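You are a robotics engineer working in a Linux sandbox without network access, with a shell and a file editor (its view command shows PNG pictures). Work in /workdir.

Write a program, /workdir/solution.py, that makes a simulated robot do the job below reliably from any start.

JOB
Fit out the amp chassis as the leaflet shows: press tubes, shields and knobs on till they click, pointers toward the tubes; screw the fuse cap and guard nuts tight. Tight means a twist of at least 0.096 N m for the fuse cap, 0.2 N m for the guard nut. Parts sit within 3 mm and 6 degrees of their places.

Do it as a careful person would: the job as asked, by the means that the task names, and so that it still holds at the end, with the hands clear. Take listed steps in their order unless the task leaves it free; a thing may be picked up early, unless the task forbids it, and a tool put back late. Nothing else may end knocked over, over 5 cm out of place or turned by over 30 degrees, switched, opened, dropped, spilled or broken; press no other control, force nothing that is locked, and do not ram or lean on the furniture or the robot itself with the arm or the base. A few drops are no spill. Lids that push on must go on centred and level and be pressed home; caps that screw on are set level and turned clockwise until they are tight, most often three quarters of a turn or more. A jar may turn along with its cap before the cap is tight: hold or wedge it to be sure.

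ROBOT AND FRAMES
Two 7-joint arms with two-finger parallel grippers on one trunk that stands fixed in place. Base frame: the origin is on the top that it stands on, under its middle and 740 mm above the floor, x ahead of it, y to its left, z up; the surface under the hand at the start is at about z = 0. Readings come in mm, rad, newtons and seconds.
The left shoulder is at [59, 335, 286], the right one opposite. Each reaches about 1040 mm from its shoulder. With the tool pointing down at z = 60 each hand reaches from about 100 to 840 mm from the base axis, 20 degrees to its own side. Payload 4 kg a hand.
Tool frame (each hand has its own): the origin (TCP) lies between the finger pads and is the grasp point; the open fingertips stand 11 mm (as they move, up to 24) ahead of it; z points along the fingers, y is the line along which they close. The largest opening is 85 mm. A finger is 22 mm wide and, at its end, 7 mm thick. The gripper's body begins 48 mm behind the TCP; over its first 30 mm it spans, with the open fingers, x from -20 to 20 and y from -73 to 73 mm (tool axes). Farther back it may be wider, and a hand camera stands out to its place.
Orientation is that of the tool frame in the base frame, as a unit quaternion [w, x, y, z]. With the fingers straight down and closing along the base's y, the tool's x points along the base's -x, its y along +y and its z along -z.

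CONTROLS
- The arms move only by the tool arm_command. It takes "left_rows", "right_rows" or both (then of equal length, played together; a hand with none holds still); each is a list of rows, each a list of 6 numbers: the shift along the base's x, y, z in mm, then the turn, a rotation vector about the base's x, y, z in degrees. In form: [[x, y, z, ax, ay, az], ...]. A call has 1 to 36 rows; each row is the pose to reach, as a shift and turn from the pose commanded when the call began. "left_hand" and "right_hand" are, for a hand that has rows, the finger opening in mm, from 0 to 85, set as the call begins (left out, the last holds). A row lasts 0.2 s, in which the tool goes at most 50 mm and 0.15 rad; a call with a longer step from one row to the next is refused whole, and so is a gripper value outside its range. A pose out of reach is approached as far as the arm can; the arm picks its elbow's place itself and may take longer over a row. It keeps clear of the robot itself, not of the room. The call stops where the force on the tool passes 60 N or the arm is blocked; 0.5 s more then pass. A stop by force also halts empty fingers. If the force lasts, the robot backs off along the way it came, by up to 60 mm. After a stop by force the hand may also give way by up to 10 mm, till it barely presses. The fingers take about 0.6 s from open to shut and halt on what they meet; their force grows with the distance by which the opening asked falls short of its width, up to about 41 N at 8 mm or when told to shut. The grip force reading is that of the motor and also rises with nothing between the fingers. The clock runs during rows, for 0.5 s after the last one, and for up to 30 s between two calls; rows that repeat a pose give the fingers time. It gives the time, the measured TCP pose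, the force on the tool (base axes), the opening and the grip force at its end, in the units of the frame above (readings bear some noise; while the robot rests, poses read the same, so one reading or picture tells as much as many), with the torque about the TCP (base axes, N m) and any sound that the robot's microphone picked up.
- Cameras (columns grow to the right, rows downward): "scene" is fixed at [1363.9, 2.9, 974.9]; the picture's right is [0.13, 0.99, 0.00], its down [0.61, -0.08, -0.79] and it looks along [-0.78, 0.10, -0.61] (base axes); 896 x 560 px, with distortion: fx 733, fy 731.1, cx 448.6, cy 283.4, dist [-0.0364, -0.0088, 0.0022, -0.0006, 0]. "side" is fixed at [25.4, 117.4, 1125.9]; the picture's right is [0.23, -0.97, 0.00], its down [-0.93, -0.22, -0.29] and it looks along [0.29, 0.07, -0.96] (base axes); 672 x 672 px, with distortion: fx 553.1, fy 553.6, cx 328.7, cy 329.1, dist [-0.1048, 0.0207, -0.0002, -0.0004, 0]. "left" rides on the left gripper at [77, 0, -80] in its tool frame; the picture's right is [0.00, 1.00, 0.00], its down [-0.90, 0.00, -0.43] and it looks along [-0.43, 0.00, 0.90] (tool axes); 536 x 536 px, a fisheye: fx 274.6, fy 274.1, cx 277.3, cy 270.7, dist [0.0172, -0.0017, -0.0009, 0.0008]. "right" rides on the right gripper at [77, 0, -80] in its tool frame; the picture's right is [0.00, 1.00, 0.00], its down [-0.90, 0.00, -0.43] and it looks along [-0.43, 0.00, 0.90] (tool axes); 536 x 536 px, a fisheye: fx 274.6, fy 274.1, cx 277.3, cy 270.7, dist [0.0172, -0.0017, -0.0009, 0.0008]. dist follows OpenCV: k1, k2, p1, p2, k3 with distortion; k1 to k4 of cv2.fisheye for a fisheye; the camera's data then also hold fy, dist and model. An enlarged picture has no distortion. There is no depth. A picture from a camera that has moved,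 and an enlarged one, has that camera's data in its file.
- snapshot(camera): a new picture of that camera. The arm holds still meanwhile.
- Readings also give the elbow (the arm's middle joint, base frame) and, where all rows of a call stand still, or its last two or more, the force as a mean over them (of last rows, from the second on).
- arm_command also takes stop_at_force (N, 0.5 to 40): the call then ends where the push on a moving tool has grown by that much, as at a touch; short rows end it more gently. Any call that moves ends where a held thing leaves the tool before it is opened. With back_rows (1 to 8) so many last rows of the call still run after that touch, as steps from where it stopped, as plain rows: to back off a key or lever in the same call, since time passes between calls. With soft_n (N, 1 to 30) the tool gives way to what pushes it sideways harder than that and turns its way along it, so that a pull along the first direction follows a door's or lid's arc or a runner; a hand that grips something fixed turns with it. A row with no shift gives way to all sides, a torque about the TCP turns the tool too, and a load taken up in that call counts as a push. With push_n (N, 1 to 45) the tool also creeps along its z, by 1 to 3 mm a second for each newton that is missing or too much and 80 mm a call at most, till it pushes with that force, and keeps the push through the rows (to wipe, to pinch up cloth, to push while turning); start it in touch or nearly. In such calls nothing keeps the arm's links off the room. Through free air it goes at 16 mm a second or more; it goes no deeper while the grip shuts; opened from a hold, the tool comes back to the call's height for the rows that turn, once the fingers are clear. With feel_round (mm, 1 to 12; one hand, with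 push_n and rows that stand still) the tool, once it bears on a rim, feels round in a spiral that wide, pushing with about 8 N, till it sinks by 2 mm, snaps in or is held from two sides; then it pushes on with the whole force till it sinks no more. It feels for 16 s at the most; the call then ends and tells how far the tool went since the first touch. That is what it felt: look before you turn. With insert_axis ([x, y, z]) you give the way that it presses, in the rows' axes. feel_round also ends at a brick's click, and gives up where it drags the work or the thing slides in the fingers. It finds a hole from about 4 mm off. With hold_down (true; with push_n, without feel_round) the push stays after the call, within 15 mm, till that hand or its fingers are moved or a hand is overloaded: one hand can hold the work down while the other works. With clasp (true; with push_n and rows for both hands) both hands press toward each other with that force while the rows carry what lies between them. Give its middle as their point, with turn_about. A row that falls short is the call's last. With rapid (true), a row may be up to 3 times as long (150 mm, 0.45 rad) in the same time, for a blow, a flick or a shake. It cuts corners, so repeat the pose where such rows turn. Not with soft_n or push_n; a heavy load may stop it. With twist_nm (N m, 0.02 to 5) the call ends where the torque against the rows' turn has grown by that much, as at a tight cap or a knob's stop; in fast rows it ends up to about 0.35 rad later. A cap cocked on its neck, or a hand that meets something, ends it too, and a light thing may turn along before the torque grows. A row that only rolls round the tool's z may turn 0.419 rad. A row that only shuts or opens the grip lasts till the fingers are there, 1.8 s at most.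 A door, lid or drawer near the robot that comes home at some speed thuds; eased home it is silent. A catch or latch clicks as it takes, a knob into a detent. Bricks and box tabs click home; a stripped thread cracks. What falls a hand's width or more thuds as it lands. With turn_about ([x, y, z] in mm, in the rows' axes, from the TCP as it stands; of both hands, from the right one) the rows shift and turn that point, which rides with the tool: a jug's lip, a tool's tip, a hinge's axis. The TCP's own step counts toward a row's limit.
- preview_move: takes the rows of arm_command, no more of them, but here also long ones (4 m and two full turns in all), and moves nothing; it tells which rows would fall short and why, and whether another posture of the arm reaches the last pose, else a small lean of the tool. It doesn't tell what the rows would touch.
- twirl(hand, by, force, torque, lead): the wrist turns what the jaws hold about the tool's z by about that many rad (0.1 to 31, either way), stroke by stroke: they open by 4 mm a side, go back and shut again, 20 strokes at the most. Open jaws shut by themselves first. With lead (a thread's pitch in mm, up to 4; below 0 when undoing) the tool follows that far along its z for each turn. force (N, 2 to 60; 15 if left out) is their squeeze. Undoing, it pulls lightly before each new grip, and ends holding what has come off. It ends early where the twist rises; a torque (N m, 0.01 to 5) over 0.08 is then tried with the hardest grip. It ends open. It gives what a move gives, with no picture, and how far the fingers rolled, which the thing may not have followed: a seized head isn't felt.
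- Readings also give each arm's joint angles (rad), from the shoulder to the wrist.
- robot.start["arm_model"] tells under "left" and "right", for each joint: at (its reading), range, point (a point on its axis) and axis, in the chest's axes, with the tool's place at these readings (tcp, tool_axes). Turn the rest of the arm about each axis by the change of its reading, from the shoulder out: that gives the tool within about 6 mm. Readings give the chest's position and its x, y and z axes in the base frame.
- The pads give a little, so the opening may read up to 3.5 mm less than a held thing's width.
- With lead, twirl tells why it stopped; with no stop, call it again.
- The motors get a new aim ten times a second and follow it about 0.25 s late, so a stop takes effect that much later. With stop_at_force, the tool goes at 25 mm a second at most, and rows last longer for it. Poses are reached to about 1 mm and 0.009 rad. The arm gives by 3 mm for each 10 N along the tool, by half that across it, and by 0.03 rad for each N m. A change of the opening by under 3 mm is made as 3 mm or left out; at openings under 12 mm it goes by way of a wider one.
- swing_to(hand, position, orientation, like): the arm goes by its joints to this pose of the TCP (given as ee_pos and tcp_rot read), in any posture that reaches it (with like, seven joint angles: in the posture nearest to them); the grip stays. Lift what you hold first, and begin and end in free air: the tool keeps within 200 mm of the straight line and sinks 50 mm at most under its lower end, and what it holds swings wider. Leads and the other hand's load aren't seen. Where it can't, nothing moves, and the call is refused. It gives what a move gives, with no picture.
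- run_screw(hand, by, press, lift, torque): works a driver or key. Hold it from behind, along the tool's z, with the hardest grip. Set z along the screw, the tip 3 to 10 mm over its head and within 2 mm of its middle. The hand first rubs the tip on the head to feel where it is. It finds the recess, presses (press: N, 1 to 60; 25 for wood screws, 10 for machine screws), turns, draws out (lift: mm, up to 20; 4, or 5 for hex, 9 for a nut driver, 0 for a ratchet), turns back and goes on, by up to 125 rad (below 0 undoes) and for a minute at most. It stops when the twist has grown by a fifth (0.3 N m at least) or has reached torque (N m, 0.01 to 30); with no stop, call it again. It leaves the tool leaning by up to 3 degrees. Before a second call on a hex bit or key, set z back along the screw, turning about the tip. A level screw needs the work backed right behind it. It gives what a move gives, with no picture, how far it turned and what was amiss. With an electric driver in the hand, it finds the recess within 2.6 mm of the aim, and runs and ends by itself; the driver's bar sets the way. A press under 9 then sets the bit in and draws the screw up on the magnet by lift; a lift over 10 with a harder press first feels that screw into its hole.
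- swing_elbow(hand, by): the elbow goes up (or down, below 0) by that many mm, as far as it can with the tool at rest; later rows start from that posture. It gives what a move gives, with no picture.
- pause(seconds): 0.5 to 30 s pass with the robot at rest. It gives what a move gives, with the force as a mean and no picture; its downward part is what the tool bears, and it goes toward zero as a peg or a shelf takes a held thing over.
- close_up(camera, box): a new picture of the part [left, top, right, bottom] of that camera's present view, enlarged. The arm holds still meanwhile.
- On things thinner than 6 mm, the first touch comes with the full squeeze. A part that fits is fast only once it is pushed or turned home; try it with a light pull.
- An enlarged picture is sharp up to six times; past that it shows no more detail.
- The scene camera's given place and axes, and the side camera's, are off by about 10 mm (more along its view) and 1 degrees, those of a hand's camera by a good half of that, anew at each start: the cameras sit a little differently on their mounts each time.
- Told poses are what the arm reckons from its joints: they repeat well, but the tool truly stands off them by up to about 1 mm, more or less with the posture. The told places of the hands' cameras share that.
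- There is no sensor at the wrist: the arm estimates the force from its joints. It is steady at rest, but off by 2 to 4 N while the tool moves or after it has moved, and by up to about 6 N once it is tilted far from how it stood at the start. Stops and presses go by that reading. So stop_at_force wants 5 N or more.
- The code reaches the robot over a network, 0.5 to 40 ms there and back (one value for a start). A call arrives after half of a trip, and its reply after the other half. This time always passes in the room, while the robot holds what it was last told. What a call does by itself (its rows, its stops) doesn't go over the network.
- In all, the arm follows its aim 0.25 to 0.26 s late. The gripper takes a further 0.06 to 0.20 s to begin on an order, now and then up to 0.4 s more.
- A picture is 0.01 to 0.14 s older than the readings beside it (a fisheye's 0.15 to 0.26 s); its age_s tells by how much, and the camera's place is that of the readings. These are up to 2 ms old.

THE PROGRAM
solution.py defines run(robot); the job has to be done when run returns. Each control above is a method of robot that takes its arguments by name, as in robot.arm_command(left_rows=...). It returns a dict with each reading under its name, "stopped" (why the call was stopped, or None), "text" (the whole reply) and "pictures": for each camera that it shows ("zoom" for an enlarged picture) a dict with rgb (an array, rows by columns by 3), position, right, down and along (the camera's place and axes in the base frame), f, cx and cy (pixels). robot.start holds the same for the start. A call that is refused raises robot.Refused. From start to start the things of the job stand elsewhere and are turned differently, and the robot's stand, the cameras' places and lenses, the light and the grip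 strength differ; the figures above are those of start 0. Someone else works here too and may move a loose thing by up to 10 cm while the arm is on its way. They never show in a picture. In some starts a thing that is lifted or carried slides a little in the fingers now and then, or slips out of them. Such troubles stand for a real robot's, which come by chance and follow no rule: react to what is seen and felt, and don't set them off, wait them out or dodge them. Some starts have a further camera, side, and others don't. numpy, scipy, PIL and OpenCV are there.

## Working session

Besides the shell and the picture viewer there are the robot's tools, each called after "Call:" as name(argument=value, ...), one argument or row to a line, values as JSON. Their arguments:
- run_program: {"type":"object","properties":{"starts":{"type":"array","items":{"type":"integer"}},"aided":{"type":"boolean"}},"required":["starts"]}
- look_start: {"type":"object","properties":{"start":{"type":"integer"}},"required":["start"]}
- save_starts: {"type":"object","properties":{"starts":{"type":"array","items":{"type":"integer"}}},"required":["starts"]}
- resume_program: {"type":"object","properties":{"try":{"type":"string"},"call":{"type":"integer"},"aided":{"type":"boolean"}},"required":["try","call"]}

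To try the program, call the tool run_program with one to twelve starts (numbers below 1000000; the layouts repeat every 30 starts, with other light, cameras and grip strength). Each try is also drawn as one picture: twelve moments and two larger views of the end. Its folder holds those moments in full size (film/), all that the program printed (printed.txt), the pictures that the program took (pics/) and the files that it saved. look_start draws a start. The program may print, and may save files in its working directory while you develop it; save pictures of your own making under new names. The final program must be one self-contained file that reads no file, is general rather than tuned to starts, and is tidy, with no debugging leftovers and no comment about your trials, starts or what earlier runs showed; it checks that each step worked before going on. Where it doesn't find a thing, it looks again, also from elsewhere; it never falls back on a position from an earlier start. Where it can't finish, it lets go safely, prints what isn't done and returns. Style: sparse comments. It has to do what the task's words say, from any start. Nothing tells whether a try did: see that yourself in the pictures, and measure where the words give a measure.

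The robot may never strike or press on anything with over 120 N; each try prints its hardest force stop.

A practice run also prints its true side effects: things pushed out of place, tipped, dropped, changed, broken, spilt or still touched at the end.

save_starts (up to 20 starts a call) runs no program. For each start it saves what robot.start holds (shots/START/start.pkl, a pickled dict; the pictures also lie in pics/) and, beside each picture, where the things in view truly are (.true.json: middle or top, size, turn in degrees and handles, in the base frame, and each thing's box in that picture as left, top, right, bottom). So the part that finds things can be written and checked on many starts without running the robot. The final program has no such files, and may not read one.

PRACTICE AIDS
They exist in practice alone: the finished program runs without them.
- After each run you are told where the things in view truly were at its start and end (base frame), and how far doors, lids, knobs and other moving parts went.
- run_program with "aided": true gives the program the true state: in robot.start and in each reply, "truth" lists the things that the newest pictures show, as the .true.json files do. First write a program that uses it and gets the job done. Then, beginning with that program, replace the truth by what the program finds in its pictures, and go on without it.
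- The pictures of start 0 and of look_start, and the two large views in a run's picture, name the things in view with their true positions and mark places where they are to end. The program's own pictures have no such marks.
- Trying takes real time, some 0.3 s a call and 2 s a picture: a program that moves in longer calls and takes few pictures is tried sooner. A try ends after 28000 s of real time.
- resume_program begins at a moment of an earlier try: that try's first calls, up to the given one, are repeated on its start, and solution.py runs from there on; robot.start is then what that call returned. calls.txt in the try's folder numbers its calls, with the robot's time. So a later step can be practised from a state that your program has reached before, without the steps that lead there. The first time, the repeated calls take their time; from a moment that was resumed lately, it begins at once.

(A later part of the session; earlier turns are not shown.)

```bash
cd /workdir && ls -la . dev && wc -l dev/*.py
```

```text
.:
total 343172
drwxr-xr-x  8 agent agent      4096 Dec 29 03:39 .
drwxr-xr-x 22 root  root       4096 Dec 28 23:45 ..
-rw-r--r--  1 agent agent 275747258 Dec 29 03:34 data_a.pkl
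drwxr-xr-x  2 agent agent      4096 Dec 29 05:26 dev
-rw-r--r--  1 agent agent   1528470 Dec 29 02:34 net0.pkl
-rw-r--r--  1 agent agent   1528470 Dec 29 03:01 net1.pkl
-rw-r--r--  1 agent agent   1528762 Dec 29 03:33 net1b.pkl
-rw-r--r--  1 agent agent   1528762 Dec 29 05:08 net2.pkl
drwxr-xr-x  2 agent agent      4096 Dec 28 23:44 pics
drwxr-xr-x 54 agent agent      4096 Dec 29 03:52 runs
drwxr-xr-x 32 agent agent      4096 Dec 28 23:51 shots
-rw-r--r--  1 agent agent     14589 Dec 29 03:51 solution.py
-rw-r--r--  1 agent agent  34550618 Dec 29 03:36 sprites1.pkl
-rw-r--r--  1 agent agent  34906581 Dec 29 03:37 sprites2.pkl
drwxr-xr-x  3 agent agent      4096 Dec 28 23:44 start0
-rw-r--r--  1 agent agent      3812 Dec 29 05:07 train.log
drwxr-xr-x  2 agent agent      4096 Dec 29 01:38 view

dev:
total 740
drwxr-xr-x 2 agent agent   4096 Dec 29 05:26 .
drwxr-xr-x 8 agent agent   4096 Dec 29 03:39 ..
-rw-r--r-- 1 agent agent    802 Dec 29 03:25 az.pkl
-rw-r--r-- 1 agent agent   2557 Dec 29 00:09 ba.py
-rw-r--r-- 1 agent agent   2951 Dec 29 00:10 ba2.py
-rw-r--r-- 1 agent agent   3027 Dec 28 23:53 base0.py
-rw-r--r-- 1 agent agent   1209 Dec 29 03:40 build.py
-rw-r--r-- 1 agent agent   3435 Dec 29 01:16 cal.py
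-rw-r--r-- 1 agent agent   2528 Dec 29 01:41 chassisX.npy
-rw-r--r-- 1 agent agent   2172 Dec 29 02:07 d.py
-rw-r--r-- 1 agent agent  58781 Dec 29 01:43 db0.pkl
-rw-r--r-- 1 agent agent  58815 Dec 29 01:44 db1.pkl
-rw-r--r-- 1 agent agent   4245 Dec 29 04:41 dry.py
-rw-r--r-- 1 agent agent   2162 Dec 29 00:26 e10.py
-rw-r--r-- 1 agent agent   4597 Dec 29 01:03 e11.py
-rw-r--r-- 1 agent agent   2472 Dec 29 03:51 e12.py
-rw-r--r-- 1 agent agent   4048 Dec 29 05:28 ev.py
-rw-r--r-- 1 agent agent   1305 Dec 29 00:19 exp_common.py
-rw-r--r-- 1 agent agent   1621 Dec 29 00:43 fake.py
-rw-r--r-- 1 agent agent  25447 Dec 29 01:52 fix.pkl
-rw-r--r-- 1 agent agent   4400 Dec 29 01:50 fixfit.py
-rw-r--r-- 1 agent agent   3824 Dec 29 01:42 lab0.py
-rw-r--r-- 1 agent agent   1773 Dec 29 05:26 lay.py
-rw-r--r-- 1 agent agent   1357 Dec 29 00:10 meas.py
-rw-r--r-- 1 agent agent    826 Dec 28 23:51 mont.py
-rw-r--r-- 1 agent agent   1267 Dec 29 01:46 mos.py
-rw-r--r-- 1 agent agent    457 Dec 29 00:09 mount0.pkl
-rw-r--r-- 1 agent agent   5437 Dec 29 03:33 nn.py
-rw-r--r-- 1 agent agent   1424 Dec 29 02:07 old_p2_cam.py
-rw-r--r-- 1 agent agent   6228 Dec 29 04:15 p1_core.py
-rw-r--r-- 1 agent agent    211 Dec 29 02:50 p2_cam.py
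-rw-r--r-- 1 agent agent   9186 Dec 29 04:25 p3_world.py
-rw-r--r-- 1 agent agent  12465 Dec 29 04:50 p4_arm.py
-rw-r--r-- 1 agent agent  15692 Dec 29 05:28 p5_sight.py
-rw-r--r-- 1 agent agent  13647 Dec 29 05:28 p6_plan.py
-rw-r--r-- 1 agent agent  14649 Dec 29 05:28 p7_job.py
-rw-r--r-- 1 agent agent   4004 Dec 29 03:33 pack.py
-rw-r--r-- 1 agent agent   5165 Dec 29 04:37 patch.py
-rw-r--r-- 1 agent agent   2202 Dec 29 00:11 poses0.pkl
-rw-r--r-- 1 agent agent   2828 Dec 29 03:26 relab.py
-rw-r--r-- 1 agent agent   2256 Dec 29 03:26 relab2.py
-rw-r--r-- 1 agent agent   2638 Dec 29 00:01 rig0.py
-rw-r--r-- 1 agent agent   1093 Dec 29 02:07 s.py
-rw-r--r-- 1 agent agent 169008 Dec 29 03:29 scenes.pkl
-rw-r--r-- 1 agent agent   1060 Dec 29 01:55 scenes0.py
-rw-r--r-- 1 agent agent 141235 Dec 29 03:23 scenes_old.pkl
-rw-r--r-- 1 agent agent    526 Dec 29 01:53 shapes.pkl
-rwxr-xr-x 1 agent agent    487 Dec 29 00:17 show.sh
-rw-r--r-- 1 agent agent  10106 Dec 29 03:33 syn.py
-rw-r--r-- 1 agent agent   9602 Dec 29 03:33 train.py
-rw-r--r-- 1 agent agent    247 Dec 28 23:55 truth.py
-rw-r--r-- 1 agent agent    734 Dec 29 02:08 val.py
    50 dev/ba.py
    41 dev/ba2.py
    56 dev/base0.py
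    14 dev/build.py
    58 dev/cal.py
    36 dev/d.py
    70 dev/dry.py
    38 dev/e10.py
    64 dev/e11.py
    37 dev/e12.py
    56 dev/ev.py
    18 dev/exp_common.py
    27 dev/fake.py
    49 dev/fixfit.py
    61 dev/lab0.py
    28 dev/lay.py
    22 dev/meas.py
    19 dev/mont.py
    17 dev/mos.py
    85 dev/nn.py
    32 dev/old_p2_cam.py
   184 dev/p1_core.py
     6 dev/p2_cam.py
   170 dev/p3_world.py
   254 dev/p4_arm.py
   284 dev/p5_sight.py
   232 dev/p6_plan.py
   348 dev/p7_job.py
    64 dev/pack.py
    68 dev/patch.py
    43 dev/relab.py
    33 dev/relab2.py
    41 dev/rig0.py
    16 dev/s.py
    15 dev/scenes0.py
    98 dev/syn.py
   119 dev/train.py
     7 dev/truth.py
     9 dev/val.py
  2869 total
```

```bash
cd /workdir && cat dev/p1_core.py dev/p2_cam.py dev/p3_world.py
```

```text
import base64
import collections
import functools
import io
import itertools
import lzma
import re

import cv2
import numpy as np
from scipy.spatial.transform import Rotation
from scipy.special import expit

cv2.setNumThreads(1)
UP = np.array([0.0, 0.0, 1.0])
DOWN = np.diag([-1.0, 1.0, -1.0])
HANDS = ("left", "right")


class Trouble(Exception):
    """A step did not work."""


# ---------------------------------------------------------------- frames

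def vec(*a):
    return np.array(a, float)


def unit(v):
    return v / (np.linalg.norm(v, axis=-1, keepdims=True) + 1e-12)


def norm(v):
    return np.linalg.norm(v, axis=-1)


def turn(axis, degrees=None):
    v = np.asarray(axis, float) if degrees is None else unit(np.asarray(axis, float)) * np.radians(degrees)
    return Rotation.from_rotvec(v).as_matrix()


def rotvec(R):
    return Rotation.from_matrix(R).as_rotvec()


def frame(p=(0, 0, 0), R=None):
    T = np.eye(4)
    T[:3, 3] = p
    if R is not None:
        T[:3, :3] = R
    return T


def flat_frame(x, y, yaw, z=0.0):
    return frame((x, y, z), turn(UP, yaw))


def inv(T):
    return frame(-T[:3, :3].T @ T[:3, 3], T[:3, :3].T)


def apply(T, P):
    return np.asarray(P, float) @ T[:3, :3].T + T[:3, 3]


def shifted(T, d):
    return frame(T[:3, 3] + d, T[:3, :3])


def tool_frame(p, z, y):
    z = unit(z)
    y = unit(y - z * (y @ z))
    return frame(p, np.column_stack([np.cross(y, z), y, z]))


def axis_frame(p, z):
    return tool_frame(p, z, np.cross(z, UP) if abs(z[2]) < 0.95 * norm(z) else vec(0, 1, 0))


def angle(a, b):
    return np.degrees(np.arccos(np.clip(np.sum(unit(a) * unit(b), -1), -1, 1)))


def yaw_of(T):
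    return np.degrees(np.arctan2(T[1, 0], T[0, 0]))


def wrap(degrees):
    return (degrees + 180.0) % 360.0 - 180.0


def blend(A, B, s):
    return frame(A[:3, 3] + s * (B[:3, 3] - A[:3, 3]), turn(s * rotvec(B[:3, :3] @ A[:3, :3].T)) @ A[:3, :3])


def spin(axis, a):
    """Rotation matrices about the y (1) or z (2) axis for an array of angles."""
    R = np.zeros(np.shape(a) + (3, 3))
    i, j = (0, 1) if axis == 2 else (2, 0)
    R[..., axis, axis] = 1
    R[..., i, i] = R[..., j, j] = np.cos(a)
    R[..., j, i] = np.sin(a)
    R[..., i, j] = -np.sin(a)
    return R


# ---------------------------------------------------------------- kinematics

class Kinematics:
    """A shoulder-elbow-wrist arm, from the model that the robot tells."""

    def __init__(self, model, chest):
        P = np.array(model["point"] + [model["tcp"]], float) + chest
        A = unit(np.array(model["axis"], float))
        tool = np.array(model["tool_axes"], float).T
        for i in range(7):
            R = turn(-A[i] * model["at"][i])
            P[i + 1:] = (P[i + 1:] - P[i]) @ R.T + P[i]
            A[i + 1:] = A[i + 1:] @ R.T
            tool = R @ tool
        self.kind = np.abs(A).argmax(1)
        self.sign = np.sign(A[np.arange(7), self.kind])
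        self.base, self.links, self.tool = P[0], np.diff(P, axis=0), np.round(tool)
        self.shoulder = vec(P[0, 0], P[0, 1], P[1, 2])
        self.upper, self.fore, self.hand = P[3, 2] - P[1, 2], P[5, 2] - P[3, 2], P[7, 2] - P[5, 2]
        self.low, self.high = np.array(model["range"]).T
        self.high[3] += 0.06

    def forward(self, q):
        """Points on the joints and the TCP, joint axes and the tool's axes; q may be a batch."""
        q = np.asarray(q, float)
        R = np.broadcast_to(np.eye(3), q.shape[:-1] + (3, 3))
        P, A = [np.broadcast_to(self.base, q.shape[:-1] + (3,))], []
        for i in range(7):
            A.append(R[..., self.kind[i]] * self.sign[i])
            R = R @ spin(self.kind[i], self.sign[i] * q[..., i])
            P.append(P[-1] + R @ self.links[i])
        return np.stack(P, -2), np.stack(A, -2), R @ self.tool

    def slack(self, q):
        return np.minimum(q - self.low, self.high - q).min(-1)

    def track(self, q, T, rounds=4):
        """The postures nearest to q that put the tool at T."""
        q = np.array(q, float)
        for _ in range(rounds):
            P, A, R = self.forward(q)
            J = np.concatenate([np.cross(A, P[..., 7:, :] - P[..., :7, :]) / 300, A], -1)
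            e = np.concatenate([(T[:3, 3] - P[..., 7, :]) / 300,
                                np.cross(R.swapaxes(-1, -2), T[:3, :3].T).sum(-2) / 2], -1)
            q += (J @ np.linalg.solve(J.swapaxes(-1, -2) @ J + 1e-4 * np.eye(6), e[..., None]))[..., 0]
        return q, norm(e) < 0.01

    def spans(self, T):
        """Whether the wrist of a tool pose is neither too near the shoulder nor too far from it."""
        d = norm(T[..., :3, 3] - self.hand * T[..., :3, 2] - self.shoulder)
        return (d > 255) & (d < self.upper + self.fore - 8)

    def postures(self, T, swivels=(0, -20, 20, -40, 40, -60, 60, -80, 80)):
        """Postures within the joint limits for a tool pose, and how far their elbows swing out."""
        if not self.spans(T):
            return np.zeros((0, 7)), np.zeros(0)
        reach = T[:3, 3] - self.hand * T[:3, 2] - self.shoulder
        d = norm(reach)
        along = (self.upper ** 2 - self.fore ** 2 + d * d) / (2 * d)
        n = reach / d
        a = unit(UP - n * n[2])
        s = np.radians(np.array(swivels, float))[:, None]
        elbow = along * n + np.sqrt(self.upper ** 2 - along ** 2) * (a * np.cos(s) + np.cross(n, a) * np.sin(s))
        u, f = unit(elbow), unit(reach - elbow)
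        out = []
        for b1, b2 in itertools.product((1, -1), (1, -1)):
            q1, q2 = np.arctan2(b1 * u[:, 1], b1 * u[:, 0]), b1 * np.arccos(u[:, 2])
            R = spin(2, q1) @ spin(1, q2)
            g = np.einsum("nji,nj->ni", R, f)
            q3, q4 = np.arctan2(g[:, 1], g[:, 0]), np.arccos(np.clip(g[:, 2], -1, 1))
            M = (R @ spin(2, q3) @ spin(1, q4)).swapaxes(1, 2) @ T[:3, :3] @ self.tool.T
            q5, q6 = np.arctan2(b2 * M[:, 1, 2], b2 * M[:, 0, 2]), b2 * np.arccos(np.clip(M[:, 2, 2], -1, 1))
            q7 = np.arctan2(b2 * M[:, 2, 1], -b2 * M[:, 2, 0])
            out.append(np.column_stack([q1, q2, q3, q4, q5, q6, q7]) * self.sign)
        q, swing = np.concatenate(out), np.tile(np.abs(s[:, 0]), 4)
        ok = self.slack(q) > 0.1
        return q[ok], swing[ok]


# ---------------------------------------------------------------- cameras

MOUNT = frame((77, 0, -80), np.column_stack([(0, 1, 0), unit(vec(-0.9026, 0, -0.4305)), unit(vec(-0.4305, 0, 0.9026))]))
AIM = -0.14


# ---------------------------------------------------------------- things

def box(x0, x1, y0, y1, z0, z1):
    return (x0 + x1) / 2, (y0 + y1) / 2, (z0 + z1) / 2, (x1 - x0) / 2, (y1 - y0) / 2, (z1 - z0) / 2, 0


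def post(z0, z1, r, x=0, y=0):
    return x, y, (z0 + z1) / 2, 0, 0, (z1 - z0) / 2, r


def ring(r, n, z=0.0, x=0.0, y=0.0):
    a = np.arange(n) * 2 * np.pi / n
    return np.column_stack([x + r * np.cos(a), y + r * np.sin(a), np.full(n, z)])


def lathe(*profile, at=(0, 0)):
    return np.vstack([ring(r, 24, z, *at) for z, r in profile])


def plate(x0, x1, y0, y1, z):
    corners = np.array([(x0, y0, z), (x1, y0, z), (x1, y1, z), (x0, y1, z)], float)
    return np.linspace(corners, np.roll(corners, 1, 0), 12, endpoint=False).reshape(-1, 3)


DECK = 54
OCTALS, COLLARS = [(58, 114), (58, 62), (58, 10)], [(-16, 45), (-16, 105), (-16, 165)]
STUDS, SHAFTS, HOLDER = [(58, 184), (58, -60)], [(-78, -80), (-78, -15), (-78, 50)], (-72, -160)

# A part's frame has its origin in its foot and z toward its top; a knob points along x.
# The leaflet's frame has z out of its face and x up the sheet.
SOLIDS = {
    "power tube": [post(0, 13, 10), post(13, 37, 16.5), post(37, 86, 15), post(86, 94, 10)],
    "rectifier": [post(0, 13, 10), post(13, 52, 16.5), post(52, 80, 19), post(80, 103, 13)],
    "preamp tube": [post(0, 6, 6.5), post(6, 51, 10.5), post(51, 59, 6)],
    "shield": [post(0, 62.5, 16)],
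    "guard nut": [post(0, 4, 7.5), post(4, 13, 12.5)],
    "fuse cap": [post(0, 23, 12.2)],
    "fuse": [post(0, 32, 3)],
    "knob": [post(0, 10, 11.5), box(-13, 6, -5.6, 5.6, 9, 21), box(6, 19, -3.5, 3.5, 9, 21)],
    "guard": [box(-23, 23, -85, 85, 100, 115), box(-23, 23, 82, 85, 0, 115), box(-23, 23, -85, -82, 0, 115),
              box(-23, 23, 85, 138, 0, 2), box(-23, 23, -138, -85, 0, 2)],
    "chassis": [box(-105, 105, -210, 210, 0, DECK), box(18, 71, -198, -116, DECK, 129), box(-2, 91, -185, -129, DECK, 116),
                box(-30, -9, -97, -39, DECK, 105), box(-44, 5, -88, -48, DECK, 96),
                post(DECK, 68, 10, *HOLDER), post(68, 75, 6.5, *HOLDER),
                post(DECK, 64, 7, -72, -193), *[post(DECK, 68, 17, *s) for s in OCTALS],
                *[post(DECK, 72, 13, *s) for s in COLLARS], *[post(DECK, 74, 3, *s) for s in STUDS],
                *[post(DECK, 70, 3, *s) for s in SHAFTS]],
    "tube tray": [box(-108, 108, -98, 98, 0, 8), box(-30, 88, -95, 95, 8, 24)],
    "parts tray": [box(-143, 143, -93, 93, 0, 8), post(8, 21, 9, 30, 65)],
    "cable tray": [box(-183, 183, -59, 59, 0, 8), box(-130, 130, -50, 50, 8, 13),
                   box(-172, -130, -55, 55, 8, 21), box(130, 172, -55, 55, 8, 21)],
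    "bin": [box(-154, 154, -68, 68, 0, 100)],
    "leaflet": [box(-5, 305, -212, 212, -165, 0)],
    "table": [box(-2000, 2000, -2000, 2000, -100, 0)],
    "room": [box(-900, -330, -1500, 1500, 0, 1500), box(-900, 1500, 950, 1500, 0, 1500), box(-900, 1500, -1500, -950, 0, 1500)],
    "unseen": [box(60, 900, -900, 900, 0, 135), box(470, 900, -900, 900, 0, 200), box(510, 900, -900, 900, 0, 285)],
    "trunk": [post(0, 100, 46, 5), box(-130, 45, -40, 40, 80, 140), box(-170, 0, -30, 30, 140, 700)],
}

POINTER = np.array([(x, s * y, 21) for x, y in ((-13, 5.3), (0, 5.6), (19, 1.2)) for s in (-1, 1)])

# What the network outlines of each thing: its layer, and points whose hull is the outline.
PIECES = {
    "power tube": [("power", lathe((13, 16.3), (37, 16.3), (80, 14.7), (90, 10), (94, 3))), ("foot", lathe((1, 10), (13, 10)))],
    "rectifier": [("rectifier", lathe((13, 16.3), (66.5, 18.8), (76.5, 17), (93.5, 12), (99.5, 8), (103, 2))),
                  ("foot", lathe((1, 10), (13, 10)))],
    "preamp tube": [("preamp", lathe((6, 8), (8.5, 10.5), (46.5, 10.5), (51.5, 8), (55, 3))), ("foot", lathe((0, 6.5), (14, 6.5)))],
    "shield": [("shield", lathe((0, 15.7), (59, 15.7), (62.5, 14))), ("foot", lathe((0, 15.7), (13, 15.7))),
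               ("top", lathe((62.5, 14)))],
    "guard nut": [("nut", lathe((4, 12.5), (13, 12.5))), ("foot", lathe((0, 7.5), (4, 7.5))), ("top", lathe((13, 12.5)))],
    "fuse cap": [("cap", lathe((0, 12), (23, 12.2))), ("foot", lathe((0, 12), (5, 12))), ("top", lathe((23, 11.5)))],
    "fuse": [("fuse", lathe((0, 3.2), (32, 3.2)))],
    "knob": [("knob", np.vstack([POINTER, POINTER - 12 * UP])), ("foot", lathe((0, 11.5), (9.5, 10))), ("top", POINTER)],
    "guard": [("guard", plate(-23, 23, -85, 85, 115)), ("flange", plate(-23, 23, 85, 138, 1.5)),
              ("flange", plate(-23, 23, -138, -85, 1.5))],
    "chassis": [("deck", plate(-105, 105, -210, 210, DECK)),
                *[("socket", lathe((56.2, 19.6), (68, 14), at=s)) for s in OCTALS],
                *[("socket", lathe((55, 17.6), (72, 13), at=s)) for s in COLLARS],
                *[("socket", lathe((55, 9), (70, 5), at=s)) for s in SHAFTS],
                *[("socket", lathe((55, 4.5), (74, 4.5), at=s)) for s in STUDS],
                ("socket", lathe((55, 10), (66, 10), (75, 6.4), at=HOLDER))],
    "tube tray": [("felt", plate(-105, 105, -95, 95, 8)), ("block", plate(-30.3, 88.3, -95, 95, 23))],
    "parts tray": [("felt", plate(-140, 140, -90, 90, 8))],
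    "cable tray": [("felt", plate(-180, 180, -56, 56, 8))],
    "bin": [("bin", plate(-151, 151, -64, 64, 83))],
    "leaflet": [("leaflet", plate(0, 301.5, -210.6, 210.6, 0))],
}
PARTS = {"power tube": 2, "rectifier": 1, "guard": 1, "guard nut": 2, "preamp tube": 3, "shield": 3, "fuse": 1, "fuse cap": 1, "knob": 3}
LAYERS = list(dict.fromkeys(layer for pieces in PIECES.values() for layer, _ in pieces)) + ["core"]
LEAFLET = frame((0, 0, 4.7), turn((0, 1, 0), -60.1))


class Thing:
    """Boxes and upright cylinders in a frame."""

    def __init__(self, kind, pose, solids=None):
        self.kind, self.pose = kind, pose
        self.solids = S = np.array(solids or SOLIDS[kind], float)
        half = S[:, 3:6] + S[:, 6:] * (1, 1, 0)
        self.lows, self.highs = S[:, :3] - half, S[:, :3] + half
        self.low, self.high = self.lows.min(0), self.highs.max(0)

    @property
    def middle(self):
        return apply(self.pose, (0, 0, self.high[2] / 2))

    @property
    def axis(self):
        return self.pose[:3, 2]

    def bound(self, P):
        """The points in the thing's frame, and a lower bound on their distance."""
        L = (P - self.pose[:3, 3]) @ self.pose[:3, :3]
        out = np.maximum(self.low - L, L - self.high)
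        return L, np.maximum(np.maximum(out[..., 0], out[..., 1]), out[..., 2])

    def distance(self, P, reach=90):
        """Signed distance of points, exact up to reach."""
        L, d = self.bound(P)
        near = d < reach
        if near.any():
            L, most = L[near], np.max(reach)
            S = self.solids[np.maximum(self.lows - L.max(0), L.min(0) - self.highs).max(1) < most, :, None]
            x, y, z = (np.abs(L[:, i] - S[:, i]) - S[:, 3 + i] for i in range(3))
            side = np.sqrt(np.maximum(x, 0) ** 2 + np.maximum(y, 0) ** 2) + np.minimum(np.maximum(x, y), 0) - S[:, 6]
            outside = np.sqrt(np.maximum(side, 0) ** 2 + np.maximum(z, 0) ** 2)
            d[near] = (outside + np.minimum(np.maximum(side, z), 0)).min(0, initial=most)
        return d

    def skin(self):
        """Points on the surface, in the thing's frame."""
        out = []
        for x, y, z, a, b, c, r in self.solids:
            steps = [np.linspace(-h, h, int(h / 9) + 2) for h in (a, b, c)]
            flat = ring(r, 8) if r else list(itertools.product(*steps[:2]))
            out += [(x + p[0], y + p[1], z + h) for p in flat for h in steps[2]]
        return np.array(out)


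def clearance(P, radii, things, reach=25):
    """The least gap between sets of balls and the things, exact up to reach."""
    gap = np.full(P.shape[:-2], float(reach))
    centre = P.mean(-2)
    size = (norm(P - centre[..., None, :]) + radii).max(-1)
    for thing in things:
        near = thing.bound(centre)[1] < size + reach
        if near.any():
            gap[near] = np.minimum(gap[near], (thing.distance(P[near], reach + radii) - radii).min(-1))
    return gap


def tip(width):
    """How far the fingertips stand ahead of the TCP."""
    return np.sqrt(57.5 ** 2 - (width / 2 - 5.7) ** 2) - 33


@functools.lru_cache(64)
def hand_balls(width):
    """The gripper as rows of x, y, z and radius in the tool frame."""
    w, t = width / 2, tip(width)
    finger = [(x, w + y, t - z, 0) for x in (-11, -4, 4, 11) for y in (0, 7.5) for z in (0, 6, 13, 21, 30)]
    for a, b, x, r in (((w + 7, t - 12), (w + 7, t - 32), 6, 5.5), ((w + 14, t - 39), (w + 24, t - 47), 8, 8),
                       ((w + 24, t - 47), (53 + 0.24 * w, -62 - 0.56 * w), 8, 9), ((w + 4, t - 48), (13, -62), 12, 7.5)):
        finger += [(s * x, *p, r) for p in np.linspace(a, b, 3) for s in (-1, 1)]
    finger += [(0, 23, -68, 20), (0, 36, -88, 20), (-42, 5, -98.4, 14), (-42, 5, -108, 14), (58, 28, -155, 22)]
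    body = [(0, 0, -68, 20), (80, 0, -94, 22), (80, 0, -104, 22), (50, 0, -112, 15), (58, 0, -155, 22),
            *[(*p, 12) for p in ring(28, 8, -111)], *[(0, 0, z, 42) for z in (-140, -170, -200)]]
    return np.vstack([finger, np.array(finger) * (1, -1, 1, 1), body])
```

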